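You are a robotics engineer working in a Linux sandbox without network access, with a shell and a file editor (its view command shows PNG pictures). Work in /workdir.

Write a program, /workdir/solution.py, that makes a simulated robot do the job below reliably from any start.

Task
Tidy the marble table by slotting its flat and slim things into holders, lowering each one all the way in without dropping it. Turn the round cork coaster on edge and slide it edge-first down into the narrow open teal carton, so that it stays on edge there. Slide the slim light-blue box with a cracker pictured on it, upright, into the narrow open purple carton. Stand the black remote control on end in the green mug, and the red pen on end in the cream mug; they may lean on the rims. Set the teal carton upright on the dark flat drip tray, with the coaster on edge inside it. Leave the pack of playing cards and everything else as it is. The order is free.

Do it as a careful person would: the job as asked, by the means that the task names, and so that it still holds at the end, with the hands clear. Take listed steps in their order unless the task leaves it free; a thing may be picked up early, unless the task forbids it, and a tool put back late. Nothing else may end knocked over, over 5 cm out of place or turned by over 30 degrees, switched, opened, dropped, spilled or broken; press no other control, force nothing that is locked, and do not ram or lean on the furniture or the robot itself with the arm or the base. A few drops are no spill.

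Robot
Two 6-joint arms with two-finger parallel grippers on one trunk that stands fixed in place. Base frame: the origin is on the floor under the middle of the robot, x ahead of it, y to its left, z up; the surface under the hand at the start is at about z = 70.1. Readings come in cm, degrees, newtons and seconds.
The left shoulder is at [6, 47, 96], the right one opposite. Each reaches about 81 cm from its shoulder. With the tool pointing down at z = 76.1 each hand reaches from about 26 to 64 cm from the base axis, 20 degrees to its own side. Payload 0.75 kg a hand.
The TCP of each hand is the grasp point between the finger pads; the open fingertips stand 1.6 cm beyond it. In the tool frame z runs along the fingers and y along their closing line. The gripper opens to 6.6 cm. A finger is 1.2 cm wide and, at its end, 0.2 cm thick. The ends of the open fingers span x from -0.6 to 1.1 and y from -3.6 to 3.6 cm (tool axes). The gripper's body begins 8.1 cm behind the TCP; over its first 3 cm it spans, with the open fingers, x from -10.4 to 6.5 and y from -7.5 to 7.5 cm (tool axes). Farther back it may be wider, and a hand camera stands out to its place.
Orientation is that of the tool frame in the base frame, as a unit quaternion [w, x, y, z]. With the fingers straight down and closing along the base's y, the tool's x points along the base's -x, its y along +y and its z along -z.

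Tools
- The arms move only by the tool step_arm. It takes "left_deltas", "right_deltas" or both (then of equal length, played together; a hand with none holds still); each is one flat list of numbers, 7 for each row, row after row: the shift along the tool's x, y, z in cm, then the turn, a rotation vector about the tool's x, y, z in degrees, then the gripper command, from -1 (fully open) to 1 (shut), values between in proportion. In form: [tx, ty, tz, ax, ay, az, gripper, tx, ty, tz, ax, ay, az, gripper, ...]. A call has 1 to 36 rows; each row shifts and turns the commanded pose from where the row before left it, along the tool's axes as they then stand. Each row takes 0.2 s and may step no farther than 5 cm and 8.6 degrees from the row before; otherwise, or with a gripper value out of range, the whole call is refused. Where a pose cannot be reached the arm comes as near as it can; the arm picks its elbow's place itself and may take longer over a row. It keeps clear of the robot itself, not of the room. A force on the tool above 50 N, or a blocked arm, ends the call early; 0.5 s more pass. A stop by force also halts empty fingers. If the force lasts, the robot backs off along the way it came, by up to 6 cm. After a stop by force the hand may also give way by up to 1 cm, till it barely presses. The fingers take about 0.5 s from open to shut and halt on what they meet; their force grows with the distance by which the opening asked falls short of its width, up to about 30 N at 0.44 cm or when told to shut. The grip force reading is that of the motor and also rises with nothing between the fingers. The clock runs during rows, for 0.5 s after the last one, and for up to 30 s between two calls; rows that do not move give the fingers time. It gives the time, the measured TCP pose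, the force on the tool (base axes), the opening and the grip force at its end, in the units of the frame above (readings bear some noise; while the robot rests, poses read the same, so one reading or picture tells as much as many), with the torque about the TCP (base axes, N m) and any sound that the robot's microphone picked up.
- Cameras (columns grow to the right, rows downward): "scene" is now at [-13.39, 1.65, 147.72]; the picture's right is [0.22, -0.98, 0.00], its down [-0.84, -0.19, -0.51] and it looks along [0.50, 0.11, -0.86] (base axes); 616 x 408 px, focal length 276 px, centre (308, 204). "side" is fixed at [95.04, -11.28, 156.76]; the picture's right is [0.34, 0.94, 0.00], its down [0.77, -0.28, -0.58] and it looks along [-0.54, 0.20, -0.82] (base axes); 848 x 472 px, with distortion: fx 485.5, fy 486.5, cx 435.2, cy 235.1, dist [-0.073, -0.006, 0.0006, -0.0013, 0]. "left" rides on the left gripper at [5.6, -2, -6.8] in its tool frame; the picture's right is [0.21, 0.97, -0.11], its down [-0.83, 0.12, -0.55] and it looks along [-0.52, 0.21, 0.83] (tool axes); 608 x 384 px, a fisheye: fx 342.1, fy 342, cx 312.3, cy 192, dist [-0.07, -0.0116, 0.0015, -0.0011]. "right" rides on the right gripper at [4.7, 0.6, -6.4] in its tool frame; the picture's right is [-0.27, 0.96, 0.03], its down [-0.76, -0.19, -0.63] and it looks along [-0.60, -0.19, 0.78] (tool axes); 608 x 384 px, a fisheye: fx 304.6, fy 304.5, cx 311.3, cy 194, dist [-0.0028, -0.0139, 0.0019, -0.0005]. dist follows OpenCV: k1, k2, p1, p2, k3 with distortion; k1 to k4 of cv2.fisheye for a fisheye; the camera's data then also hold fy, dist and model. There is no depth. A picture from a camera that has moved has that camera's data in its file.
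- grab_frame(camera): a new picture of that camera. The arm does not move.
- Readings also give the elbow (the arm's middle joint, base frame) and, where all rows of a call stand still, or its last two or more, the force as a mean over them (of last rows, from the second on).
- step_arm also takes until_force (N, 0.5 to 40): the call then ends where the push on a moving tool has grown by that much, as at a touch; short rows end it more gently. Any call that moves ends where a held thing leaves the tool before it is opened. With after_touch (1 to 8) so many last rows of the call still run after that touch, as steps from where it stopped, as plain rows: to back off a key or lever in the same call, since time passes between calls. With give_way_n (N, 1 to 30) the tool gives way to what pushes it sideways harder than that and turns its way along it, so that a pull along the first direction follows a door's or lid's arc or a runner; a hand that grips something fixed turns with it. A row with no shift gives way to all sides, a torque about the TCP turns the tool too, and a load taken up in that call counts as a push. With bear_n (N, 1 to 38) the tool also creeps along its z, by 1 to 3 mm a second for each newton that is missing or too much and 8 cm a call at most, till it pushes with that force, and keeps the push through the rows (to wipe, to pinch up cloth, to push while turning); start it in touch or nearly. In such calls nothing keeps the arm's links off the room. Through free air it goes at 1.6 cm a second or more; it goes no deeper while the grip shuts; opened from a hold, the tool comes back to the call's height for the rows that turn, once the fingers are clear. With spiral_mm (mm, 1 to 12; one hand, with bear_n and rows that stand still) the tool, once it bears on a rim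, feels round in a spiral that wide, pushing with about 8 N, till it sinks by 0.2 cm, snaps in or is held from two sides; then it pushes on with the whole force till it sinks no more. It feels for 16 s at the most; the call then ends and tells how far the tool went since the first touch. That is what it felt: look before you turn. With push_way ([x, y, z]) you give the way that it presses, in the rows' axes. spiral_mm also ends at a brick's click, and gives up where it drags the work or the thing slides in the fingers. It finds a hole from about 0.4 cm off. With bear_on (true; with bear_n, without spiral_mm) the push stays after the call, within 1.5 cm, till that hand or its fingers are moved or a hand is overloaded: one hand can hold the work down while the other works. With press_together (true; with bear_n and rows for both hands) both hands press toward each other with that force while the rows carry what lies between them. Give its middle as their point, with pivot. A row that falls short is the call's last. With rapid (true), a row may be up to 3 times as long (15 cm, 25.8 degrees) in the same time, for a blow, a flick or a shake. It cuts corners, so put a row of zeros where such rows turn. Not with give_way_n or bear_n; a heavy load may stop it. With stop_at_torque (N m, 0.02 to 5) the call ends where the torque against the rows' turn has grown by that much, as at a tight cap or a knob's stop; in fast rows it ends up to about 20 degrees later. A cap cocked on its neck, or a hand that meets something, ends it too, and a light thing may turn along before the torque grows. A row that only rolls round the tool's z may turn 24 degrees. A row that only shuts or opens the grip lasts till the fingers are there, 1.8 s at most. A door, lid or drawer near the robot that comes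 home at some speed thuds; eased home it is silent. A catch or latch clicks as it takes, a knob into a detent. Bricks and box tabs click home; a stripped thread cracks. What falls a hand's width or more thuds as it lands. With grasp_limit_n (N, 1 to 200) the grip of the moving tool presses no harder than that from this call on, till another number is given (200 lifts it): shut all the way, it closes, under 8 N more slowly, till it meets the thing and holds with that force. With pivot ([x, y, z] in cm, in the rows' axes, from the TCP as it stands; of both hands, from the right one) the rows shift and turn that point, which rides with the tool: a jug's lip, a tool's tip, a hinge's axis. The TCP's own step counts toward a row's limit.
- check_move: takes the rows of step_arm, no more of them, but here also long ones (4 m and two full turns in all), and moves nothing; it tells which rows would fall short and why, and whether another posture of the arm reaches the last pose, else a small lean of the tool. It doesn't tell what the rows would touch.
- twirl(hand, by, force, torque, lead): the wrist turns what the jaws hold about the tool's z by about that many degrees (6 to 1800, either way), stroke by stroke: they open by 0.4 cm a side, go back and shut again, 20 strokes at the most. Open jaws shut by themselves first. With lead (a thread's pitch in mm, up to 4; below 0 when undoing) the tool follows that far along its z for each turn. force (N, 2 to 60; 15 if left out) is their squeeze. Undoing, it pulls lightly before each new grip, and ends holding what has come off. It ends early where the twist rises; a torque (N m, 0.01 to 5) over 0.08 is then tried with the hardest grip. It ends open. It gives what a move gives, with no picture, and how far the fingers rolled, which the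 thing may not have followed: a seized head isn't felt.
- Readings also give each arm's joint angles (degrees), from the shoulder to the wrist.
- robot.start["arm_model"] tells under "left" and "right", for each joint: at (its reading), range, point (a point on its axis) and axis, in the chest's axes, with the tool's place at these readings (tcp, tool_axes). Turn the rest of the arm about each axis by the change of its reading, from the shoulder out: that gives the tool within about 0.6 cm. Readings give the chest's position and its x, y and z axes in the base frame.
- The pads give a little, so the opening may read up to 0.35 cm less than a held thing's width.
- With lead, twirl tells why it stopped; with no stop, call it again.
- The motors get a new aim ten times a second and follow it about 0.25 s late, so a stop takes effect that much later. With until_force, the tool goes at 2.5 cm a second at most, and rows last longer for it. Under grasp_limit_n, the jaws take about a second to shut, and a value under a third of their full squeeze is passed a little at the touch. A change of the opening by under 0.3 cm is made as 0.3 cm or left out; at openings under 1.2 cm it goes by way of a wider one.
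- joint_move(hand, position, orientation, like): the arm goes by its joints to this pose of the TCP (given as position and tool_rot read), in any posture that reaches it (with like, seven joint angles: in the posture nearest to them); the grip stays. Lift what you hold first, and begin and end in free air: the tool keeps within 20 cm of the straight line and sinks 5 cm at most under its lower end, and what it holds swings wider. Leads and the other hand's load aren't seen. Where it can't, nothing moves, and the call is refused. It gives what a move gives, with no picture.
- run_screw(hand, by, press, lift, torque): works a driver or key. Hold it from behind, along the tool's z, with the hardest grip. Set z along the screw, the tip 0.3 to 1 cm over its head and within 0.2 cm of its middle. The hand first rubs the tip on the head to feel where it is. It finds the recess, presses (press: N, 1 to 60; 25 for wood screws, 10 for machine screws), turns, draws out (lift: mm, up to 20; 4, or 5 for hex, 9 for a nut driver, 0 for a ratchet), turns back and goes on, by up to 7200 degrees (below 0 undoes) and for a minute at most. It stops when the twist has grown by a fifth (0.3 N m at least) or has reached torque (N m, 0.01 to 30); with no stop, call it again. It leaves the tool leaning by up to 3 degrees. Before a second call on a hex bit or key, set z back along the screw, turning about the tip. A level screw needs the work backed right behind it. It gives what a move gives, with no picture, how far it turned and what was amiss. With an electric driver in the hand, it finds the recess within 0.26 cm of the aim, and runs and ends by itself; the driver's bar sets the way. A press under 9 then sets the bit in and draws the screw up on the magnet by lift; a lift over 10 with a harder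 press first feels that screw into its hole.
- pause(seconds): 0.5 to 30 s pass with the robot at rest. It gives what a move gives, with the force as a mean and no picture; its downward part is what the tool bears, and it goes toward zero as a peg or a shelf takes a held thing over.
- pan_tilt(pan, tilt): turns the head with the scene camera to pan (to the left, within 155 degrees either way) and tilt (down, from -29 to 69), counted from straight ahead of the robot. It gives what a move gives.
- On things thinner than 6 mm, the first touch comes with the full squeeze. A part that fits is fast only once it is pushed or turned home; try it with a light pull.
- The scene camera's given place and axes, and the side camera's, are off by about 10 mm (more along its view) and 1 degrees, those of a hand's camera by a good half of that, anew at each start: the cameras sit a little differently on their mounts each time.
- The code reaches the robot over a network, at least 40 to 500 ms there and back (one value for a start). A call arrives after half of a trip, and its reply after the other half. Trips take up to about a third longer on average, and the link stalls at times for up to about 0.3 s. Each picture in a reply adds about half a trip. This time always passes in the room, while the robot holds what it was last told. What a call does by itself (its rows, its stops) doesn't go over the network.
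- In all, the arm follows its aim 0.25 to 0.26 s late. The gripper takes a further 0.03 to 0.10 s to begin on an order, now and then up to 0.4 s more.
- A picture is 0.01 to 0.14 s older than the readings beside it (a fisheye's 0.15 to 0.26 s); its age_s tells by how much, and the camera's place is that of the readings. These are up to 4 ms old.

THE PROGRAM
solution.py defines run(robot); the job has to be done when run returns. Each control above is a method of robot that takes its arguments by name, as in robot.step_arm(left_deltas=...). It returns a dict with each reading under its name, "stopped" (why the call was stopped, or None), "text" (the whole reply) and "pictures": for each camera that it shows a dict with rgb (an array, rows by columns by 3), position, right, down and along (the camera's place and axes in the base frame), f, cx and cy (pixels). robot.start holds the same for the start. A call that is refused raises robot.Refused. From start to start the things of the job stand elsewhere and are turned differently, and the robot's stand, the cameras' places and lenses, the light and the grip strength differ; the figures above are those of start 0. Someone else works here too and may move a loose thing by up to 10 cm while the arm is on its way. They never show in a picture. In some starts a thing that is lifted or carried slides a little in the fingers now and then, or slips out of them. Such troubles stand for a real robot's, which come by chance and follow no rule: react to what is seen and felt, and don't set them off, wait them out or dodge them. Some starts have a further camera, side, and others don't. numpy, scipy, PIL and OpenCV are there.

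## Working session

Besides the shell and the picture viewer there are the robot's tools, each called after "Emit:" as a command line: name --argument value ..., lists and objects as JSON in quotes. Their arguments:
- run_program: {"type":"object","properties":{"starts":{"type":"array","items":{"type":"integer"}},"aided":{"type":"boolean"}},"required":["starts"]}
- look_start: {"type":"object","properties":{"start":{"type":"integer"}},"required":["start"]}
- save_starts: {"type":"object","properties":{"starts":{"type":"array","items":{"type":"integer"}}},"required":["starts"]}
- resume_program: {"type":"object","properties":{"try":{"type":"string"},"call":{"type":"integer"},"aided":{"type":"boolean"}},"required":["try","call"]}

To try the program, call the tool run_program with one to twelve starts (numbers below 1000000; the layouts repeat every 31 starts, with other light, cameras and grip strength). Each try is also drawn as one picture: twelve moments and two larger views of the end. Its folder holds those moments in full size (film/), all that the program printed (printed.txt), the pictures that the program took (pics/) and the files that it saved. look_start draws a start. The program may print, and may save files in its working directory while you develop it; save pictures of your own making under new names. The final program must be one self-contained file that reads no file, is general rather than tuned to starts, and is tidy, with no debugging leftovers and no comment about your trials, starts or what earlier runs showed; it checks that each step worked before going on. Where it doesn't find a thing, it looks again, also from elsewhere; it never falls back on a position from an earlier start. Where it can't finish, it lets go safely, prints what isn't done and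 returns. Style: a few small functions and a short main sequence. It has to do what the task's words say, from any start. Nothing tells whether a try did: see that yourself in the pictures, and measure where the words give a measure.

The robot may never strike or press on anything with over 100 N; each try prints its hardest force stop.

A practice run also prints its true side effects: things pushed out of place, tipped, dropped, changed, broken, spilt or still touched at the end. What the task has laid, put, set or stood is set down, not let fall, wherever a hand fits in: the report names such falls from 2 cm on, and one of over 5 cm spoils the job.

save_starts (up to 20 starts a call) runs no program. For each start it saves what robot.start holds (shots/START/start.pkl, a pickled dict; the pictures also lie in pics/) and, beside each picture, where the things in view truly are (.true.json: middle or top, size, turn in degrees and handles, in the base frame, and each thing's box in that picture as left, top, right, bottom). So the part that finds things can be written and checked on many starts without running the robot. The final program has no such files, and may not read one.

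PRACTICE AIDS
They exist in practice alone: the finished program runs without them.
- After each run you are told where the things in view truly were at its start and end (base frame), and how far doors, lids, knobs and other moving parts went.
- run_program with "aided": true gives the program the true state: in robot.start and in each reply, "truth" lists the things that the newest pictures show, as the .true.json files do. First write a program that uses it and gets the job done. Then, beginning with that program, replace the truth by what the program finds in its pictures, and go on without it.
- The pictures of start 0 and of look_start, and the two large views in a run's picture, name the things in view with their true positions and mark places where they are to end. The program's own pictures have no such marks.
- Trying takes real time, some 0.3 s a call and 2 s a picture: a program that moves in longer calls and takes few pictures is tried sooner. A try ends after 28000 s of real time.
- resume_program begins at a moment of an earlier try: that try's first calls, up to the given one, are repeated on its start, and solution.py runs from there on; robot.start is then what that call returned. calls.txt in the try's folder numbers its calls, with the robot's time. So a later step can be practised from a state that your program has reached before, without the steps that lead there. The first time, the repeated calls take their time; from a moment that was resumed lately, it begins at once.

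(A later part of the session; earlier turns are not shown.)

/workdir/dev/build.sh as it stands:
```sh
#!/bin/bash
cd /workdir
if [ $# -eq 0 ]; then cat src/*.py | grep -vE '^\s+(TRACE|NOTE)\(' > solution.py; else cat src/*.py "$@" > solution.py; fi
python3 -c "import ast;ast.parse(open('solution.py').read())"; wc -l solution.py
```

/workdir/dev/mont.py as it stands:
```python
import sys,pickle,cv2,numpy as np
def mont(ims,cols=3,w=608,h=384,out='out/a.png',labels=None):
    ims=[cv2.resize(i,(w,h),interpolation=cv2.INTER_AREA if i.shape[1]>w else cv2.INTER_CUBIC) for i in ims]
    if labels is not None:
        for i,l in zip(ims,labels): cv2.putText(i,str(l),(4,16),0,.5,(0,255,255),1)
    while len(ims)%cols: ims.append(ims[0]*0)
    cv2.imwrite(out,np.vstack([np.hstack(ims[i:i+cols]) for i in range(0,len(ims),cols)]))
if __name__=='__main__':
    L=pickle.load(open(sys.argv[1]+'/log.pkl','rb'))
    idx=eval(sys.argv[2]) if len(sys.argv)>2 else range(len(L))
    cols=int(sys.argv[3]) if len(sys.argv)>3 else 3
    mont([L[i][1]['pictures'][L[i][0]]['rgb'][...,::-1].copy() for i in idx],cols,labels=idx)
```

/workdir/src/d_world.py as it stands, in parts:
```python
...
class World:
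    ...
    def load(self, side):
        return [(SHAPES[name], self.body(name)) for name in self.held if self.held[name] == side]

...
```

```bash
cd /workdir && cat src/f_arm.py src/g_plan.py; dev/build.sh
```

```text
# ---------------------------------------------------------------- moving an arm

OPEN = 6.6
RANDOM = np.random.default_rng(0)
MIRROR = {"left": np.ones(6), "right": np.array([-1, 1, 1, -1, 1, -1])}
PARKED = np.array([50, -14, 100, 0, 90, 0])
LOOKING_DOWN = np.array([0, 10, 80, 0, 90, 0])


def facing(side, point):
    """A raised posture with the hand over the table, turned toward a point."""
    x, y = (point - SHOULDER[side])[:2]
    return LOOKING_DOWN + [np.degrees(np.arctan2(y, x)), 0, 0, 0, 0, 0]


class Setback(Exception):
    """A step did not work out."""


class Arm:
    """Takes an arm to wanted joint readings, allowing for the friction and sag of its joints."""

    def __init__(self, world, side):
        self.world, self.side, self.opening = world, side, OPEN
        self.way_out = []
        self.extra_lag, self.forward = np.zeros((2, 6)), np.ones(6, bool)
        self.take_bearings()

    def take_bearings(self):
        """Command the pose that the arm has, so that the rows to come start from a known one."""
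        robot, reply, side = self.world.robot, self.world.reply, self.side
        self.aim, self.wanted = read_pose(reply, side), self.joints()
        with suppress(robot.Refused):
            self.world.reply = robot.joint_move(
                hand=side, position=list(reply[f"{side}_position"]),
                orientation=list(reply[f"{side}_tool_rot"]), like=list(reply[f"{side}_joint angles"]))

    def joints(self):
        return read_joints(self.world.reply, self.side)

    def width(self):
        return self.world.reply[f"{self.side}_width"]

    def lag(self, q):
        """By how much each joint will read more than it is told, going the way it last went."""
        load = np.sin(np.radians(q[1] + 11.3)) + 0.65 * np.sin(np.radians(q[1] + q[2]))
        usual = np.array([[0.15, 0.3 + 1.2 * load, 0.55, 0.25, 0.25, 0.25],
                          [-0.15, -0.55, -0.35, -0.25, -0.25, -0.25]])
        return np.choose(self.forward, usual + self.extra_lag)

    def rows_to(self, pose):
        """Rows of step_arm that take the commanded pose to this one."""
        step, rows = step_between(self.aim, pose), []
        count, start = int(max(norm(step[:3]) / 4.8, norm(step[3:]) / 8.3)) + 1, self.aim
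        for part in np.arange(1, count + 1) / count:
            before, self.aim = self.aim, start @ nudge(part * step)
            rows.append(step_between(before, self.aim))
        return rows

    def send(self, rows, **options):
        grip = 1 - 2 * self.opening / OPEN
        for first in range(0, len(rows), 36):
            deltas = [float(number) for row in rows[first:first + 36] for number in (*row, grip)]
            reply = self.world.robot.step_arm(**{f"{self.side}_deltas": deltas}, **options)
            self.world.reply = reply
            if reply["stopped"]:
                self.take_bearings()
                raise Setback(f"the {self.side} arm stopped: {reply['stopped']}")

    def follow(self, path, free=True, **options):
        """Go through these postures; where the arm ends up free, learn from how far it is off."""
        rows = []
        for q in path:
            self.forward = np.where(np.abs(q - self.wanted) > 0.03, q > self.wanted, self.forward)
            self.wanted = q
            rows += self.rows_to(tool_pose(self.side, q - self.lag(q)))
        self.send(rows + [np.zeros(6)], **options)
        miss = self.joints() - self.wanted
        if free:
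            self.extra_lag[self.forward.astype(int), range(6)] += miss
            self.extra_lag = np.clip(self.extra_lag, -2, 2)

    def settle(self, tolerance=0.15):
        """Correct the joints that came to rest off the mark."""
        wanted = self.wanted
        for _ in range(3):
            self.wanted = q = self.joints()
            miss = step_between(tool_pose(self.side, q), tool_pose(self.side, wanted))
            if norm(miss[:3]) + 0.05 * norm(miss[3:]) < tolerance:
                break
            self.follow([np.where(np.abs(wanted - q) > [0.08, 0.08, 0.1, 0.2, 0.2, 0.4], wanted, q)])
        self.wanted = self.joints()

    def slide(self, *poses, pace=1.2, **options):
        """Take the tool in straight lines through these true poses, by pace cm a row."""
        start, path = self.world.tool(self.side, q=self.wanted), []
        for pose in poses:
            step = step_between(start, pose)
            count = int(max(norm(step[:3]), norm(step[3:]) / 2.5) / pace) + 1
            path += [start @ nudge(part * step) for part in np.arange(1, count + 1) / count]
            start = pose
        path = self.world.joints(self.side, np.array(path))
        if joint_room(path).min() < -4:
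            raise Setback(f"the {self.side} arm cannot reach there")
        self.follow(path, **options)

    def travel(self, goal):
        """Go to a posture by the joints, raised on the way as far as is needed to clear all."""
        if joint_room(goal) < -4:
            raise Setback(f"the {self.side} arm cannot reach there")
        start, room = self.wanted, Room(self.world)
        routes = []
        for rise in (0, 3, 6, 10, 15, 20, 30, 40):
            up = np.array([0, -rise, 0, 0, 0, 0])
            stops = np.array([start, start + up, goal + up, goal])
            stops[1:3] = np.maximum(stops[1:3], JOINT_MIN)
            path = np.vstack([np.linspace(a, b, int(norm((b - a) / [3, 3, 4, 6, 6, 7])) + 2)[1:]
                              for a, b in zip(stops, stops[1:]) if np.any(a != b)] or [goal])
            gaps = room.clearance(self.side, np.vstack([start, path]))
            tools = tool_pose(self.side, np.vstack([start, path]))[:, :3, 3]
            needed = np.minimum(gaps[0] - 0.3 + 0.15 * norm(tools - tools[0], axis=1),
                                gaps[-1] - 0.3 + 0.15 * norm(tools - tools[-1], axis=1))
            routes.append((np.max(np.minimum(needed, 3.5) - gaps), path))
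            if routes[-1][0] <= 0:
                break
        self.follow(min(routes, key=lambda route: route[0])[1])

    def view_quality(self, lenses, points):
        """How well each point would show from each pose of the hand's camera."""
        world, side, view = self.world, self.side, self.world.views[self.side]
        row, column, inside = view.pixels(place(inv(lenses), points))
        own = grey_erosion(world.cover(view, world.hand_parts(side) + world.load(side)), 5)
        sight = lenses[:, None, :3, 3] - points
        return (inside * np.isinf(own[row // 2, column // 2]) * ramp(unit(sight)[..., Z], 0.55, 9, 0.4)
                * np.minimum(1, 36 / norm(sight, axis=-1))**2)

    def aim_at(self, points, near, freedom, weigh=lambda eyes: 1):
        """Go to the posture, within some degrees of freedom from near, in which the camera has the
        best view of the points; gives how well each of them is in view.

        weigh tells what each point counts for from each place of the camera."""
        world, side = self.world, self.side
        offsets = RANDOM.normal(size=(3000, 6)) * np.linspace(0, 1, 3000)[:, None]**0.5
        q = near + freedom * offsets * [0.8, 0.5, 0.6, 0.8, 0.8, 2]
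        lenses = world.tool(side, q=q) @ world.lens(side)
        quality, room = self.view_quality(lenses, points), Room(world).clearance(side, q)
        worth = (quality * weigh(lenses[:, :3, 3])).sum(1)
        cost = (strain(q) + squeeze(room, np.clip(room[0] - 0.1, 0.5, 2.5), 5)
                + norm(offsets, axis=1) / 4)
        cost[lenses[:, Z, 3] < min(lenses[0, Z, 3] - 1, world.table() + 28)] = np.inf
        best = np.argmin(cost - 8 * worth / worth[np.isfinite(cost)].max(initial=1e-6))
        if np.isfinite(cost[best]):
            self.travel(q[best])
        return quality[best]

    def watch(self, points):
        """Aim at points round the other hand from the side of its fingers, past its arm."""
        world, other = self.world, OTHER[self.side]

        def weigh(eyes):
            sights = unit(eyes - points[:, None])
            hits = [[shape.hit(place(inv(pose), point)[0], rays @ pose[:3, :3])
                     for point, rays in zip(points, sights)] for shape, pose in world.arm_parts(other)]
            return (np.isinf(hits).all(0) * (0.3 + np.abs(sights @ world.tool(other)[:3, Y]))).T

        self.aim_at(points, facing(self.side, points.mean(0)), 36, weigh)

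    def withdraw(self):
        """Leave a tight place by the poses that were noted for it."""
        poses, self.way_out = self.way_out, []
        poses = [pose for pose in poses if joint_room(self.world.joints(self.side, pose)) > -3]
        if poses:
            self.slide(*poses, pace=0.8)

    def park(self):
        if norm(self.wanted - PARKED * MIRROR[self.side]) > 5:
            self.travel(PARKED * MIRROR[self.side])

    def grip(self, opening, **options):
        self.opening = opening
        self.send([np.zeros(6)] * 2, **options)


# ---------------------------------------------------------------- choosing grasps and goals

# For each thing: the opening to take it with, the grip force (N), the width that the shut
# fingers read, and how far it is lowered into its holder.
Job = namedtuple("Job", "opening force width depth")
JOBS = {
    "teal carton": Job(3.6, 10, 0.25, 2.5),
    "coaster": Job(4.0, 25, 0.5, 7.2),
    "cracker box": Job(OPEN, 4, 3.75, 7.2),
    "remote": Job(OPEN, 30, 4.5, 8.8),
    "pen": Job(3.6, 20, 0.9, 8.8),
}
Plan = namedtuple("Plan", "cost side approach hold goal")
FROM_ABOVE = turn(Y, 180) @ shift(-0.27, 0, -1.6)
CARTON_FLOOR, MUG_FLOOR, TRAY_FLOOR = 0.3, 0.7, 0.3
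LIFT, BACK_OFF, PUSH = 13.0, 4.0, 4.5
RELAY_COST, PUSH_COST = 2.5, 2.0


def choices(*options):
    """Every combination of the options, as one array for each of them."""
    return np.array(list(product(*options)), float).T


def upright_grasps(x, y, z, pitches):
    """Holds with the fingertips at these places and the pads along the thing's length."""
    x, y, pitch, flip = choices(x, y, pitches, [0, 180])
    tips = shift(x, y, z + 0.5 * np.abs(np.sin(np.radians(pitch))))
    return tips, turn(Y, pitch) @ turn(Z, flip) @ FROM_ABOVE, x, pitch


def rim_grasps(world):
    """Holds on the coaster's faces, where it overhangs the carton that it lies on."""
    carton = inv(world.pose("coaster")) @ world.pose("purple carton")
    side, heading, flip = choices([0, 180], range(-60, 61, 15), [0, 180])
    walls = carton @ turn(Z, side) @ shift(y=3.1 * world.size("purple carton"))
    tips = walls @ shift(inv(walls)[:, X, 3], 0.5 * np.abs(np.sin(np.radians(heading))))
    tips[:, Z, 3] = SHAPES["coaster"].middle[Z]
    bite = 4.8 * world.size("coaster") - norm(tips[:, :2, 3], axis=1)
    return (tips @ turn(Z, heading), turn(X, -90) @ turn(Z, flip) @ FROM_ABOVE,
            2 * squeeze(bite, 0.7, 1.9))


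def grasps(world, name):
    """Tool poses in the thing's axes: the holds, for each hold the slightly askew poses from which
    the closing fingers pull the thing into it, and the costs of those."""
    size, askew, extra = world.size(name), np.eye(4)[None], np.zeros(1)
    if name == "coaster":
        tips, hands, cost = rim_grasps(world)
        askew, extra = turn(X, [17, 23, 30, 37]), np.array([0, 0.1, 0.4, 1.2])
    elif name == "teal carton":
        tips, hands, x, pitch = upright_grasps([-2, 0, 2], [-2.8 * size, 2.8 * size],
                                               CARTON_HEIGHT * size - 2.4, range(-45, 46, 15))
        slant = np.radians(pitch)
        to_end_wall = 6.2 - np.abs(x + 2.2 * np.tan(slant)) - 1.5 / np.cos(slant)
        cost = squeeze(to_end_wall, 0.8, 2) + 0.1 * np.abs(x) + (pitch / 80)**2
    elif name == "cracker box":
        tips, hands, x, pitch = upright_grasps([0], [0], 12.5 * size - 3, range(-60, 61, 15))
        cost = (pitch / 80)**2
    elif name == "pen":
        tips, hands, x, pitch = upright_grasps([-4.6, -3.3, 3.3, 4.6], [0], -0.15, range(-48, 49, 12))
        cost = (pitch / 120)**2 + (x / 8)**2
        askew, extra = askew_poses(name, [0, -20, 20], [0, -10, 10, -19, 19, -28, 28])
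    else:
        tips, hands, x, pitch = upright_grasps([-4.5, -2.5, 2.5, 4.5], [0], 0.1, range(-48, 49, 12))
        cost = (pitch / 120)**2 + (x / 6)**2
        askew, extra = askew_poses(name, [0], [0, -6, 6, -11, 11])
    holds, palm = tips @ hands, hand_points(0)
    palm = place(holds, palm[palm[:, Z] < -5.5]) / size
    cost = cost + squeeze(SHAPES[name].gap(palm).min(-1), 0.3, 1.2)
    return holds, tips[:, None] @ askew @ hands[:, None], cost[:, None] + extra


def askew_poses(name, yaws, rolls):
    """Turns of the open hand that leave its lower fingertip at the same height, and their costs."""
    yaw, roll = choices(yaws, rolls)
    raised = shift(z=JOBS[name].opening / 2 * np.abs(np.sin(np.radians(roll))))
    cost = np.abs(yaw) / 40 + 1.5 * (roll / max(rolls))**2
    return raised @ turn(Z, yaw) @ turn(X, roll), cost


def seats(world, name):
    """Poses in its holder's axes in which a thing is all the way in, and their costs."""
    size, shape = world.size(name), SHAPES[name]
    centred = shift(*-size * shape.middle)
    if name == "teal carton":
        x, y, yaw = choices(np.arange(-3, 3.1, 1.5), np.arange(-3, 3.1, 1.5), range(0, 360, 12))
        poses = shift(x, y, TRAY_FLOOR) @ turn(Z, yaw)
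        to_rim = ([11.3, 6.9] - np.abs(place(poses, size * shape.corners)[..., :2])).min((1, 2))
        return poses[to_rim > 0.3], 1.5 * squeeze(to_rim[to_rim > 0.3], 0.3, 2.5)
    if name == "cracker box":
        x, yaw = choices([-1.7, 0, 1.7], [0, 180])
        return shift(x, 0, CARTON_FLOOR) @ turn(Z, yaw), 0.2 * np.abs(x)
    if name == "coaster":
        face, spin = choices([-90, 90], range(0, 360, 10))
        poses = shift(z=CARTON_FLOOR + 4.8 * size) @ turn(X, face) @ turn(Z, spin) @ centred
        return poses, np.zeros(len(poses))
    most, length = (20, 14.2) if name == "pen" else (10, 17.5)
    yaw, lean, end = choices(range(0, 360, 15), np.linspace(-most, most, 5), [-1, 1])
    foot = turn(Z, yaw) @ shift(-4.4 * np.tan(np.radians(lean)), 0, MUG_FLOOR)
    standing = turn(Y, lean + 90 * end) @ shift(-end * length / 2, 0, -shape.middle[Z])
    return foot @ standing, 0.8 * (lean / most)**2


def taking_cost(room, name, side, tools):
    back = BACK_OFF if name == "coaster" else 0
    return room.cost(side, tools, JOBS[name].opening, back, LIFT)


def setting_cost(room, name, side, tools):
    """The fingers stay above the holder's rim, and the hand's camera is best on top."""
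    rim = room.world.table() + SHAPES[HOLDER[name]].corners[:, Z].max()
    sunk = squeeze((tools @ shift(z=1.6))[..., Z, 3] - rim, -1.0, 0.8)
    blind = np.clip(-tools[..., Z, X], 0, 0.4)
    return sunk + blind + room.cost(side, tools, JOBS[name].opening, BACK_OFF, JOBS[name].depth + 5)


def ways_to_take(world, room, name, side):
    """For each hold: the hold, the best pose to close the fingers in, and its cost."""
    holds, approaches, cost = grasps(world, name)
    cost = cost + taking_cost(room, name, side, world.pose(name) @ approaches)
    return holds, approaches[range(len(holds)), cost.argmin(1)], cost.min(1)


def goals_for(world, room, name):
    """Where a thing may end; the carton goes where the coaster can still be slotted into it."""
    poses, cost = seats(world, name)
    poses = world.pose(HOLDER[name]) @ poses
    if name == "teal carton" and {"coaster", "purple carton"} <= set(world.known) - set(world.inside):
        onward = []
        for side in SHOULDER:
            holds, _, taking = ways_to_take(world, Room(world, "coaster"), "coaster", side)
            tools = poses[:, None] @ seats(world, "coaster")[0] @ holds[taking.argmin()]
            onward.append(min(taking.min(), 6) + setting_cost(room, "coaster", side, tools).min(1))
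        cost = cost + np.minimum(np.min(onward, axis=0), 12)
    return poses, cost


def lying_cost(world, room, name, poses):
    """The cost of having a thing on the table in these poses, near to or on top of others."""
    outline = place(poses, SHAPES[name].points[::8] * [1.15, 1, 0] + [0, 0, 2])
    gaps = [SHAPES[other].gap(place(inv(world.body(other)), outline - [0, 0, 1.5])).min(-1)
            for other in world.known if other != name]
    return room.crowding(outline) + squeeze(np.min(gaps, axis=0), 0.5, 3)


def free_spots(world, room, name):
    """The freest poses for a thing on the part of the table that the other things stand round."""
    middles = np.array([world.middle(other)[:2] for other in world.known])
    x, y, yaw = choices(range(26, 58, 4), range(-60, 61, 4), range(0, 360, 20))
    among = Delaunay(middles).find_simplex(np.c_[x, y]) >= 0
    poses = (shift(x, y, world.table()) @ turn(Z, yaw))[among]
    cost = lying_cost(world, room, name, poses)
    return poses[cost <= cost.min() + 0.1]


def cheapest(ways, goals, setting):
    plans = []
    for side, (holds, approaches, taking) in ways.items():
        total = taking + setting[side]
        goal, hold = np.unravel_index(total.argmin(), total.shape)
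        plans.append(Plan(total.min(), side, approaches[hold], holds[hold], goals[goal]))
    return min(plans, key=lambda plan: plan.cost)


def relay_plan(world, room, name, ways, setting):
    """Set a thing down where either hand can take it better."""
    spots, holds = free_spots(world, room, name), ways["left"][0]
    taking = {side: taking_cost(room, name, side, spots[:, None] @ holds) for side in ways}
    onward = np.min([taking[side] + setting[side].min(0) for side in ways], axis=(0, 2))
    cost = RELAY_COST + 1.5 * onward + lying_cost(world, room, name, spots)
    return cheapest(ways, spots, {side: taking[side] + cost[:, None] for side in ways})


def push_plan(world, room, name, setting):
    """Push a flat thing sideways with the shut fingers, to where there is room to grasp it."""
    x, way = choices([-6, -3.5, 0, 3.5, 6], [-1, 1])
    moved = way * (PUSH - 1) / (1 + (x / 4.6)**2)
    outcomes = world.pose(name) @ shift(y=moved) @ turn(Z, np.degrees(moved * x / 4.6**2))
    _, approaches, cost = grasps(world, name)
    onward = np.min([taking_cost(room, name, side, outcomes[:, None, None] @ approaches)
                     + cost + setting[side].min(0)[:, None] for side in SHOULDER], axis=(0, 2, 3))
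    heading, tilt, spin = choices(range(0, 360, 30), [15, 25, 35, 45], range(0, 360, 20))
    behind = shift(x, -way * (SHAPES[name].size[Y] / 2 + 1.1), 0.6)
    starts = behind[:, None] @ turn(Z, heading) @ turn(Y, tilt) @ turn(Z, spin) @ FROM_ABOVE
    ends = shift(y=way * PUSH)[:, None] @ starts
    cost = (PUSH_COST + onward + lying_cost(world, room, name, outcomes))[:, None] + (tilt / 45)**2
    plans = []
    for side in SHOULDER:
        total = cost + np.max([room.cost(side, world.pose(name) @ tools, 0, 0, LIFT)
                               for tools in (starts, ends)], axis=0)
        best = np.unravel_index(total.argmin(), total.shape)
        plans.append(Plan(total.min(), side, starts[best], None, ends[best]))
    return min(plans, key=lambda plan: plan.cost)


def make_plan(world, name):
    """The best next move for a thing. A plan without a goal takes it straight to its holder, one
    without a hold pushes it, and one with both sets it down on the table at the goal."""
    room = Room(world, name)
    ways = {side: ways_to_take(world, room, name, side) for side in SHOULDER}
    holds, (goals, cost) = ways["left"][0], goals_for(world, room, name)
    setting = {side: cost[:, None] + setting_cost(room, name, side, goals[:, None] @ holds)
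               for side in SHOULDER}
    plans = [cheapest(ways, goals, setting)._replace(goal=None)]
    if plans[0].cost > RELAY_COST + 1 and name in ("cracker box", "remote", "pen"):
        plans.append(relay_plan(world, room, name, ways, setting))
    if plans[0].cost > PUSH_COST + 1 and name == "remote":
        plans.append(push_plan(world, room, name, setting))
    return min(plans, key=lambda plan: plan.cost)


1688 solution.py
```

Emit:
run_program --starts '[27,28,29,30]'

```text
start 27: the program ran to its end; ended at 527 s after 239 calls; force stops 0; side effects: none; picture: runs/018_start27/film.png
truly, at the start (base frame, cm): remote control middle [31.8, -16.2, 71.3], turned -7.0 degrees; mug top [44.8, -36.7, 71.1], turned -133.0 degrees; pen middle [35.3, 8.0, 70.9], turned 118.0 degrees; mug top [60.6, -15.3, 71.1], turned 156.0 degrees; coaster middle [44.8, 22.2, 78.3], turned -91.0 degrees; cracker box middle [46.1, 41.9, 76.8], turned -36.0 degrees; tea carton top [44.8, 22.2, 70.7], turned -1.0 degrees; peppermint tea box middle [47.2, 8.6, 74.2], turned 76.0 degrees; drip tray middle [63.1, 9.4, 71.2], turned -94.0 degrees; pack of cards middle [42.7, -10.8, 80.9], turned -91.0 degrees; mug middle [46.0, -10.8, 75.2], turned -1.0 degrees; berry tea box middle [44.8, 22.2, 74.2], turned -1.0 degrees; mug middle [59.0, -14.6, 75.2], turned 156.0 degrees; mug middle [43.6, -38.0, 75.2], turned -133.0 degrees; embossed glass middle [59.6, 34.9, 75.4], turned 1.0 degrees; embossed glass middle [68.5, 28.6, 75.4], turned 41.0 degrees
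truly, at the end (base frame, cm): remote control middle [45.6, -35.4, 79.2], turned 147.0 degrees; pen middle [60.2, -16.3, 76.9], turned 31.0 degrees; coaster middle [63.6, 10.0, 75.9], turned -68.0 degrees; tea carton top [62.9, 11.0, 71.0], turned 112.0 degrees; cracker box middle [45.0, 22.4, 77.1], turned 89.0 degrees; tea carton top [44.8, 22.2, 70.7], turned -1.0 degrees; peppermint tea box middle [62.9, 11.0, 74.5], turned 112.0 degrees; drip tray middle [63.1, 9.4, 71.2], turned -94.0 degrees

start 28: the program ran to its end; ended at 498 s after 247 calls; force stops 0; side effects: none; picture: runs/018_start28/film.png
truly, at the start (base frame, cm): remote control middle [33.8, -18.7, 71.9], turned -173.0 degrees; mug top [39.5, -34.0, 71.8], turned 170.0 degrees; pen middle [28.4, -0.8, 71.6], turned -94.0 degrees; mug top [60.1, -18.1, 71.8], turned 9.0 degrees; coaster middle [44.2, 21.1, 78.9], turned -87.0 degrees; tea carton top [35.6, 7.1, 71.4], turned -89.0 degrees; cracker box middle [41.6, 34.5, 77.3], turned 149.0 degrees; tea carton top [44.2, 21.1, 71.4], turned 3.0 degrees; peppermint tea box middle [35.6, 7.1, 74.8], turned -89.0 degrees; drip tray middle [63.8, 10.6, 71.8], turned -89.0 degrees; pack of cards middle [44.5, -11.9, 81.5], turned -87.0 degrees; mug middle [47.8, -11.7, 75.8], turned 3.0 degrees; berry tea box middle [44.2, 21.1, 74.8], turned 3.0 degrees; mug middle [37.8, -33.7, 75.8], turned 170.0 degrees; mug middle [61.9, -17.9, 75.8], turned 9.0 degrees; crisp box middle [60.9, -41.8, 73.2], turned -101.0 degrees
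truly, at the end (base frame, cm): remote control middle [40.3, -32.7, 79.8], turned -28.0 degrees; mug top [39.6, -34.0, 71.8], turned 170.0 degrees; pen middle [61.0, -18.6, 77.6], turned -40.0 degrees; mug top [60.2, -18.2, 71.8], turned 9.0 degrees; coaster middle [63.9, 11.1, 76.5], turned -65.0 degrees; tea carton top [63.3, 12.5, 71.7], turned -65.0 degrees; cracker box middle [44.5, 21.4, 77.6], turned 93.0 degrees; tea carton top [44.2, 21.1, 71.4], turned 3.0 degrees; peppermint tea box middle [63.3, 12.5, 75.1], turned -65.0 degrees; drip tray middle [63.8, 10.6, 71.8], turned -89.0 degrees

start 29: the program ran to its end; ended at 516 s after 259 calls; force stops 0; side effects: none; picture: runs/018_start29/film.png
truly, at the start (base frame, cm): remote control middle [33.4, -23.8, 72.3], turned -63.0 degrees; mug top [35.1, -37.6, 72.1], turned -10.0 degrees; pen middle [27.6, 2.5, 71.9], turned 67.0 degrees; mug top [55.1, -13.2, 72.1], turned 134.0 degrees; coaster middle [37.6, 23.2, 79.0], turned -90.0 degrees; tea carton top [39.8, 7.2, 71.7], turned 41.0 degrees; cracker box middle [25.9, 42.5, 77.5], turned 48.0 degrees; tea carton top [37.6, 23.2, 71.7], turned 0.0 degrees; peppermint tea box middle [39.8, 7.2, 75.1], turned 41.0 degrees; drip tray middle [59.9, 10.4, 72.2], turned -88.0 degrees; pack of cards middle [35.9, -9.7, 81.9], turned -90.0 degrees; mug middle [39.2, -9.8, 76.2], turned 0.0 degrees; berry tea box middle [37.6, 23.2, 75.1], turned 0.0 degrees; mug middle [53.9, -11.9, 76.2], turned 134.0 degrees; embossed glass middle [50.0, 38.8, 76.8], turned 14.0 degrees; embossed glass middle [60.3, 31.5, 76.8], turned -13.0 degrees
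truly, at the end (base frame, cm): remote control middle [35.6, -39.1, 80.2], turned 17.0 degrees; mug top [35.1, -37.7, 72.1], turned -10.0 degrees; pen middle [56.2, -13.0, 78.0], turned 44.0 degrees; mug top [55.1, -13.2, 72.1], turned 134.0 degrees; coaster middle [56.9, 11.2, 76.6], turned 162.0 degrees; tea carton top [58.5, 12.0, 72.0], turned -87.0 degrees; cracker box middle [37.8, 23.3, 77.8], turned -90.0 degrees; peppermint tea box middle [58.5, 12.0, 75.4], turned -87.0 degrees; drip tray middle [59.9, 10.4, 72.2], turned -88.0 degrees; embossed glass middle [49.9, 53.4, 76.8], turned -80.0 degrees

start 30: the program ran to its end; ended at 738 s after 330 calls; force stops 0; side effects: none; picture: runs/018_start30/film.png
truly, at the start (base frame, cm): remote control middle [35.7, -41.7, 70.9], turned 131.0 degrees; mug top [28.4, -55.2, 70.8], turned -86.0 degrees; pen middle [28.7, -14.4, 70.6], turned -79.0 degrees; coaster middle [43.6, 4.3, 78.2], turned -95.0 degrees; tea carton top [40.5, -10.3, 70.4], turned -115.0 degrees; cracker box middle [48.3, 31.6, 76.6], turned 151.0 degrees; tea carton top [43.6, 4.3, 70.4], turned -5.0 degrees; peppermint tea box middle [40.5, -10.3, 74.0], turned -115.0 degrees; drip tray middle [66.3, -13.6, 70.8], turned -1.0 degrees; pack of cards middle [39.0, -28.4, 80.5], turned -95.0 degrees; mug middle [42.3, -28.8, 74.8], turned -5.0 degrees; berry tea box middle [43.6, 4.3, 74.0], turned -5.0 degrees; mug middle [55.7, -38.4, 74.8], turned -2.0 degrees; mug middle [28.6, -57.0, 74.8], turned -86.0 degrees; folded paper middle [64.6, -36.6, 70.6], its own corners [[65.2, -30.3, 71.4], [63.4, -42.8, 70.1], [64.1, -42.9, 70.1], [65.8, -30.4, 71.4]], 100% lying open; embossed glass middle [57.0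, 21.4, 75.2], turned -73.0 degrees
truly, at the end (base frame, cm): remote control middle [28.6, -56.8, 78.8], turned 7.0 degrees; mug top [28.4, -55.3, 70.8], turned -86.0 degrees; pen middle [53.2, -38.8, 76.6], turned 54.0 degrees; mug top [53.9, -38.3, 70.8], turned -2.0 degrees; coaster middle [63.4, -13.4, 75.4], turned 147.0 degrees; tea carton top [63.0, -14.9, 70.7], turned 179.0 degrees; cracker box middle [44.0, 4.0, 76.9], turned 85.0 degrees; peppermint tea box middle [63.0, -14.9, 74.3], turned 179.0 degrees; drip tray middle [66.3, -13.5, 70.8], turned -1.0 degrees; mug middle [28.6, -57.1, 74.8], turned -86.0 degrees
```

View /workdir/runs/018_start29/film.png

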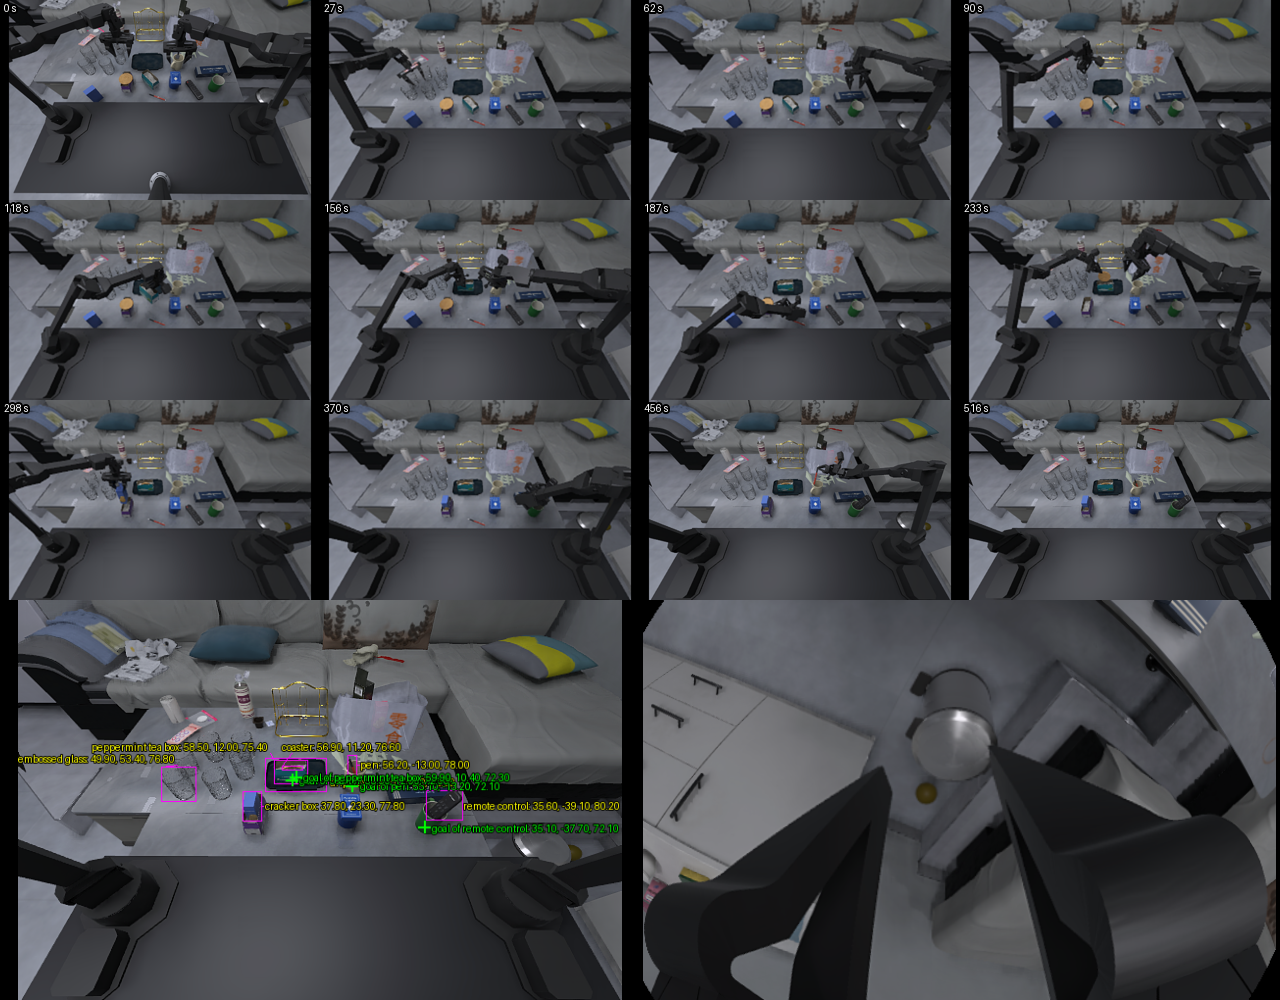

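```bash
cd /workdir && for s in 27 28 29 30; do echo == $s; head -20 runs/018_start$s/printed.txt; done; cp solution.py dev/safe_v1.py
```

```text
== 27
== 28
== 29
== 30
```

```bash
cd /workdir && export OMP_NUM_THREADS=1; cat dev/lib.py dev/g2.py dev/g3.py dev/n.sh dev/truth.py; cat > dev/g4.py <<'E'
import pickle,glob,sys,numpy as np
for d in sorted(glob.glob('runs/'+sys.argv[1])):
    fs=sorted(glob.glob(d+'/l*.pkl'));last={}
    for f in fs[::-1]:
        t=pickle.load(open(f,'rb'))[3] or []
        for x in t:
            if x['name'] not in last and 'tilt' in x: last[x['name']]=x
        if all(k in last for k in('coaster','pen','remote control','cracker box','peppermint tea box')):break
    print(d,{k[:5]:last[k]['tilt'] for k in('coaster','pen','remote control','cracker box','peppermint tea box') if k in last})
E
python3 dev/g4.py '01[67]*' | head -30
```

```text
import sys,pickle,glob,json,time; sys.path.insert(0,'/workdir/dev')
from mont import mont
for f in sorted(glob.glob('/workdir/src/*.py')): exec(compile(open(f).read(),f,'exec'))
exec(open('/workdir/dev/truth.py').read())
def layout(s):
    from summ import truth
    th=[]
    for k in [s]*(s<40)+[s%31,s%31+31]:
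        if k<40: th=list(truth(k).values())+th
    return th
class Fake:
    def __init__(s,start): s.start=start; s.cur=start
    def grab_frame(s,camera): return s.cur
def load_world(path):
    d=pickle.load(open(path,'rb'));w=World(Fake(pickle.load(open('/workdir/shots/0/start.pkl','rb'))))
    w.belief.mean=d.pop('mean');w.belief.cov=d.pop('cov');w.__dict__.update(d);return w
def heightmap(w,things=()):
    h=np.minimum(((Room(w).doubtful<0)*CELLS[...,2]).max(-1),11);im=cv2.applyColorMap((h*22).astype(np.uint8),cv2.COLORMAP_VIRIDIS);im=cv2.resize(im[::-1,::-1],None,fx=4,fy=4,interpolation=0)
    px=lambda p:(int((95-p[1])*4+2),int((89-p[0])*4+2))
    for n in w.known:
        for p in place(w.body(n),SHAPES[n].edges[0][::3]): cv2.circle(im,px(p),0,(255,255,255))
    for t in things:
        if t['name']=='embossed glass': cv2.circle(im,px(t['centre']),16,(0,0,255))
        if t['name']=='mug' and 'centre' in t: d=turn(Z,t['yaw'])[:3,0];cv2.line(im,px(t['centre']+2*d),px(t['centre']+5.9*d),(0,0,255))
    return im

def replay(d,n=None):
    st,L=pickle.load(open(d+'/log.pkl','rb'));f=Fake(st);w=World(f)
    for c,r,l in L[:n]: f.cur=r;w.reply=l;w.look(c)
    return w
def true_world(s):
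    st=pickle.load(open(f'shots/{s}/start.pkl','rb'));th=layout(s);TP=true_poses(th);w=World(Fake(st))
    tops=[t['top'] for t in th if t['name']=='mug' and 'top' in t];c=[t for t in th if t['name']=='pack of cards'][0]
    z=TP['purple carton'][0][2,3]
    if 'green mug' not in TP:
        ms=tops+[np.array(t['centre'])-1.8*turn(Z,t['yaw'])[:3,0] for t in th if t['name']=='mug' and 'centre' in t]
        ms=sorted([m for m in ms if norm(np.subtract(m,c['centre'])[:2])>4],key=lambda m:m[0]+m[1]);TP['green mug']=(shift(*ms[0][:2],z),1);TP['cream mug']=(shift(*ms[-1][:2],z),1)
    w.belief.mean[w.belief.slots['table']]=z-TABLE_HEIGHT
    for n,(P,k) in TP.items():
        P=P.copy();P[2,3]=z+(7.5 if n=='coaster' else 0);w.put(n,P,UNPLACED);w.belief.mean[w.belief.slots[n,'size']]=k-1
    w.clutter[:]=False
    for t in th:
        if 'centre' not in t or 'yaw' not in t: continue
        L=place(inv(shift(*t['centre'][:2],0)@turn(Z,t['yaw'])),CELLS.reshape(-1,3)).reshape(CELLS.shape);x,y,h=np.moveaxis(L,-1,0)
        if t['name']=='embossed glass': w.clutter|=(np.hypot(x,y)<5)&(h<11.5)
        if t['name']=='mug':
            w.clutter|=(x>2.5)&(x<6.5)&(abs(y)<1.5)&(h<9)
            if norm(np.subtract(t['centre'],c['centre'])[:2])<5: w.clutter|=(np.hypot(x+1.8,y)<4.7)&(h<11.5)
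        if t['name'] in('pack of cards','crisp box'): w.clutter|=(abs(x)<t['size'][0]/2+.7)&(abs(y)<t['size'][1]/2+.7)&(h<(11.5 if 'pack' in t['name'] else 7))
    return w
def NOTE(*a): pass
def at(run,i):
    "world just before picture i, and that picture's camera"
    d0=glob.glob(f'/workdir/runs/{run}')[0]
    cam,p,st,tr=pickle.load(open(f'{d0}/l{i:03d}.pkl','rb'));p['rgb']=cv2.imdecode(p['rgb'],1)
    f=Fake(pickle.load(open('/workdir/shots/0/start.pkl','rb')));w=World(f);d=pickle.loads(st)
    w.belief.mean=d.pop('mean');w.belief.cov=d.pop('cov');w.clutter=np.unpackbits(d.pop('bits'))[:w.clutter.size].reshape(w.clutter.shape)>0;w.__dict__.update(d)
    f.cur={'pictures':{cam:p},'truth':tr};return w,cam
# true moves of things that were not held
import glob,pickle,sys,numpy as np
TN={'remote control':'remote','peppermint tea box':'teal carton','berry tea box':'purple carton'}
for d in sorted(glob.glob('runs/'+sys.argv[1])):
    last={};held=set()
    for i,f in enumerate(sorted(glob.glob(d+'/l[0-9]*.pkl'))):
        cam,p,st,tr=pickle.load(open(f,'rb'));s=pickle.loads(st)
        for n in s['held']: last.pop(n,None)
        for t in tr or []:
            if 'centre' not in t or t['name'] not in('mug','pen','coaster','cracker box','drip tray','pack of cards',*TN): continue
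            n=TN.get(t['name'],t['name'])
            if n=='mug':
                ms=[k for k in last if k.startswith('mug')];near=[k for k in ms if np.linalg.norm(last[k][:3]-t['centre'])<11]
                n=min(near,key=lambda k:np.linalg.norm(last[k][:3]-t['centre'])) if near else f'mug{len(ms)}'
            if n in s['held']: continue
            v=np.r_[t['centre'],t.get('yaw',0),t.get('tilt',0)]
            if n in last and np.linalg.norm((v-last[n])[:3])>2: print(d[5:],i,n,(v-last[n]).round(1))
            last[n]=v
# true in-hand motion and the estimate's error, where either is notable
import glob,sys,re,numpy as np
for d in sorted(glob.glob('runs/'+sys.argv[1])):
    seqs=[]
    for l in open(d+'/notes.txt'):
        m=re.match(r'> pick (.*)',l)
        if m: seqs.append((m[1],[]))
        m=re.match(r'  pic (\d+) (\w).*T:\[(.*?)\] err \[(.*?)\] tilt (\d+)',l)
        if m: seqs[-1][1].append((m[1]+m[2],np.array(m[3].split(),float),np.array(m[4].split(),float),m[5]))
    for n,s in seqs:
        if s and (max(np.linalg.norm(x[1]-s[0][1]) for x in s[-4:])>float(sys.argv[2]) or max(np.linalg.norm(x[2]) for x in s[-6:])>float(sys.argv[2])):
            o=[];p=None
            for x in s:
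                if p is None or np.linalg.norm(x[1]-p[1])>.5 or np.linalg.norm(x[2]-p[2])>.5 or x is s[-1]: o.append('%s T(%s) e%.1f t%s'%(x[0],','.join('%g'%v for v in x[1]),np.linalg.norm(x[2]),x[3]));p=x
            print(d[5:],n,' | '.join(o[:6]+o[6:][-1:]))
#!/bin/bash
# notes without moves
grep -v "^         move" /workdir/runs/$1/notes.txt | sed 's/  */ /g; s/\[ /[/g; s/ \]/]/g; s/-0\. /0 /g; s/\b0\. /0 /g' | cut -c1-190
np.set_printoptions(precision=2,suppress=True,linewidth=200)
def true_poses(things):
    "name -> (pose with origin at foot, scale)"
    out={};mugs=[]
    for t in things:
        n=t['name']
        if n=='mug':
            if 'top' in t: continue
            p=np.r_[np.array(t['centre'][:2])-1.8*turn(Z,t['yaw'])[:2,0],t['foot_top_z'][0],t['yaw']]
            mugs=[m for m in mugs if norm((p-m)[:2])>5]+[p]
        M={'remote control':('remote',90,1),'pen':('pen',0,None),'coaster':('coaster',0,0),'cracker box':('cracker box',90,2),'peppermint tea box':('teal carton',0,0),'berry tea box':('purple carton',0,0),'drip tray':('tray',0,0),'pack of cards':('cards',90,1)}
        if n in M:
            k,a,i=M[n];nom={'remote':17.5,'coaster':9.6,'cracker box':12.5,'teal carton':13.45,'purple carton':13.45,'tray':24.9,'cards':9.3}
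            out[k]=(shift(*t['centre'][:2],t['centre'][2]-t['size'][2]/2)@turn(Z,t['yaw']+a),1 if i is None else t['size'][i]/nom[k])
    if 'cards' in out and len(mugs)==3:
        c=out['cards'][0][:3,3];mugs.sort(key=lambda m:norm(m[:2]-c[:2]));o=sorted(mugs[1:],key=lambda m:m[0]+m[1])
        for k,m in (('green mug',o[0]),('cream mug',o[1])): out[k]=(shift(*m[:3])@turn(Z,m[3]),1)
    out.pop('cards',None)
    return out
def sc(s): return np.diag([s,s,s,1.])
def overlay(w,camera,pic,seen=(),z=1.5):
    v=View(camera,pic);im=cv2.resize(pic['rgb'][...,::-1],None,fx=z,fy=z)
    for n in w.known:
        P=w.in_view(n,v);pts,ways,own,other,_,_=SHAPES[n].edges;sight=pts-inv(P)[:3,3]
        use=((own*sight).sum(1)<0)&(((other*sight).sum(1)>0)|((own*other).sum(1)<.5))
        q=place(P,pts[use]);q=q[q[:,2]>0]
        for u in v.project(q): cv2.circle(im,tuple(np.clip((u+.5)*z,-9,9999).astype(int).tolist()),1,(0,255,255) if n in seen else (255,0,255) if n in w.lost else (0,0,255),-1)
    return im
def align(w,TP):
    "rigid motion that takes the estimated layout onto the true one (about z)"
    N=[n for n in w.known if n in TP and n not in('tray','cards','pen') and n not in w.held]
    A=np.array([w.pose(n)[:3,3] for n in N]);B=np.array([TP[n][0][:3,3] for n in N]);k=norm(A-B,axis=1)<7;A,B=A[k],B[k]
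    a,b=A-A.mean(0),B-B.mean(0);ang=np.degrees(np.arctan2((a[:,0]*b[:,1]-a[:,1]*b[:,0]).sum(),(a[:,:2]*b[:,:2]).sum()))
    return shift(*B.mean(0))@turn(Z,ang)@shift(*-A.mean(0))
def errors(w,TP):
    G=align(w,TP);o=[]
    for n in SHAPES:
        if n not in w.known: o.append(f'{n[:5]} MISSING');continue
        if n not in TP: continue
        P=G@w.pose(n);d=P[:3,3]-TP[n][0][:3,3];a=(step_between(TP[n][0],P)[5]+90)%180-90
        o.append(f'{n[:5]} {norm(d):.1f}'+(f'/{a:.0f}' if len(SHAPES[n].headings)>1 and 'blue' not in n else '')+('!!' if norm(d)>2 else ''))
    return ' '.join(o)
def TRACE(*a): pass
runs/016_start6 {'coast': 90, 'pen': 109, 'remot': 90, 'crack': 0, 'peppe': 0}
runs/016_start7 {'coast': 89, 'pen': 86, 'remot': 117, 'crack': 0, 'peppe': 0}
runs/016_start8 {'coast': 90, 'pen': 63, 'remot': 90, 'crack': 0, 'peppe': 0}
runs/016_start9 {'coast': 90, 'pen': 110, 'remot': 117, 'crack': 0, 'peppe': 0}
runs/017_start14 {'coast': 90, 'pen': 67, 'remot': 63, 'crack': 0, 'peppe': 0}
runs/017_start15 {'coast': 90, 'pen': 76, 'remot': 90, 'crack': 0, 'peppe': 0}
runs/017_start16 {'coast': 90, 'pen': 109, 'remot': 90, 'crack': 0, 'peppe': 0}
runs/017_start17 {'coast': 69, 'pen': 74, 'remot': 90, 'crack': 0, 'peppe': 0}
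runs/017_start18 {'coast': 90, 'pen': 69, 'remot': 90, 'crack': 0, 'peppe': 0}
runs/017_start19 {'coast': 88, 'pen': 71, 'remot': 90, 'crack': 0, 'peppe': 0}
runs/017_start20 {'coast': 71, 'pen': 60, 'remot': 90, 'crack': 0, 'peppe': 0}
runs/017_start21 {'coast': 88, 'pen': 108, 'remot': 90, 'crack': 0, 'peppe': 0}
runs/017_start23 {'coast': 90, 'pen': 124, 'remot': 76, 'crack': 0, 'peppe': 0}
runs/017_start24 {'coast': 91, 'pen': 67, 'remot': 90, 'crack': 0, 'peppe': 0}
runs/017_start25 {'coast': 80, 'pen': 78, 'remot': 90, 'crack': 0, 'peppe': 0}
runs/017_start26 {'coast': 90, 'pen': 90, 'remot': 90, 'crack': 0, 'peppe': 0}
```

```bash
cd /workdir && export OMP_NUM_THREADS=1; python3 dev/g2.py '017*' | head -50; python3 dev/g3.py '017*' 0.7 | head -60
```

```text
017_start15 16 teal carton [-9.5  0.9  0.  12.   0. ]
017_start19 62 remote [ 1.7 -5.8  0.   1.   0. ]
017_start21 78 pen [ 8.1 -1.   0.   0.   0. ]
017_start23 65 remote [ 1.3 -8.7  0.   0.   0. ]
017_start24 65 remote [ 4.2 -0.4  0.   1.   0. ]
017_start14 remote 64r T(-3.4,-0.4,4.6) e0.6 t0 | 66r T(-3.4,-0.5,4.1) e0.7 t93 | 68l T(-3.4,-0.6,4.2) e1.1 t89 | 70r T(-3.4,-0.5,4.3) e0.7 t86 | 77l T(-3.4,-0.6,4.2) e0.7 t87
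017_start15 remote 68r T(-1.5,-0.3,2.5) e0.5 t0 | 70r T(-1.7,0.5,2.6) e0.4 t96 | 78l T(-1.6,0.3,2.5) e0.3 t90
017_start16 remote 64r T(-1.7,0.3,3.5) e0.5 t0 | 66r T(-2,0.5,3) e0.6 t95 | 74l T(-2.1,0.5,2.9) e0.6 t89
017_start16 pen 80r T(-2.9,0.3,2.2) e0.4 t0 | 82r T(-3.5,0.1,1.9) e0.2 t90 | 90l T(-3.6,0,1.8) e0.2 t90
017_start17 remote 68r T(-2.6,-0.3,1.9) e0.6 t0 | 70r T(-2.6,-0.5,1.1) e0.8 t91 | 78l T(-2.6,-0.6,1.1) e0.9 t90
017_start25 pen 80r T(-3.1,-0.3,4.1) e0.4 t18 | 89r T(-3.2,0.1,3.7) e2.6 t90 | 92r T(-3.1,-0.1,3.8) e2.4 t73 | 93l T(-3.1,-0.1,3.8) e0.2 t73 | 101r T(-3.2,0,3.8) e2.3 t89 | 102l T(-3.2,0,3.8) e0.3 t89
017_start26 coaster 32r T(0.2,0.1,4.7) e0.2 t16 | 35r T(0.3,0.9,4.8) e0.9 t91 | 42l T(0.4,0.7,4.8) e0.7 t90
017_start26 cracker box 48l T(-0.4,-0.6,4.8) e0.7 t0 | 50l T(0.3,0.7,4.8) e0.7 t1
017_start26 cracker box 57r T(0.4,0.5,4.5) e0.6 t1 | 59r T(0.8,-0.6,4.4) e0.8 t13 | 60r T(0.4,-0.7,4.7) e0.8 t4 | 67l T(0.4,-0.7,4.7) e0.7 t1
017_start26 remote 73r T(-2.9,0.2,4.1) e0.5 t0 | 75r T(-3.3,-0.4,4.8) e0.6 t96 | 83l T(-3.3,-0.2,4.8) e0.5 t89
017_start26 pen 89r T(4,-0.6,2.2) e0.7 t1 | 91r T(3.4,-0.6,2.5) e0.8 t76 | 93l T(3.9,-0.5,2.5) e0.7 t90 | 100s T(3.9,-0.6,2.5) e0.8 t90
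```

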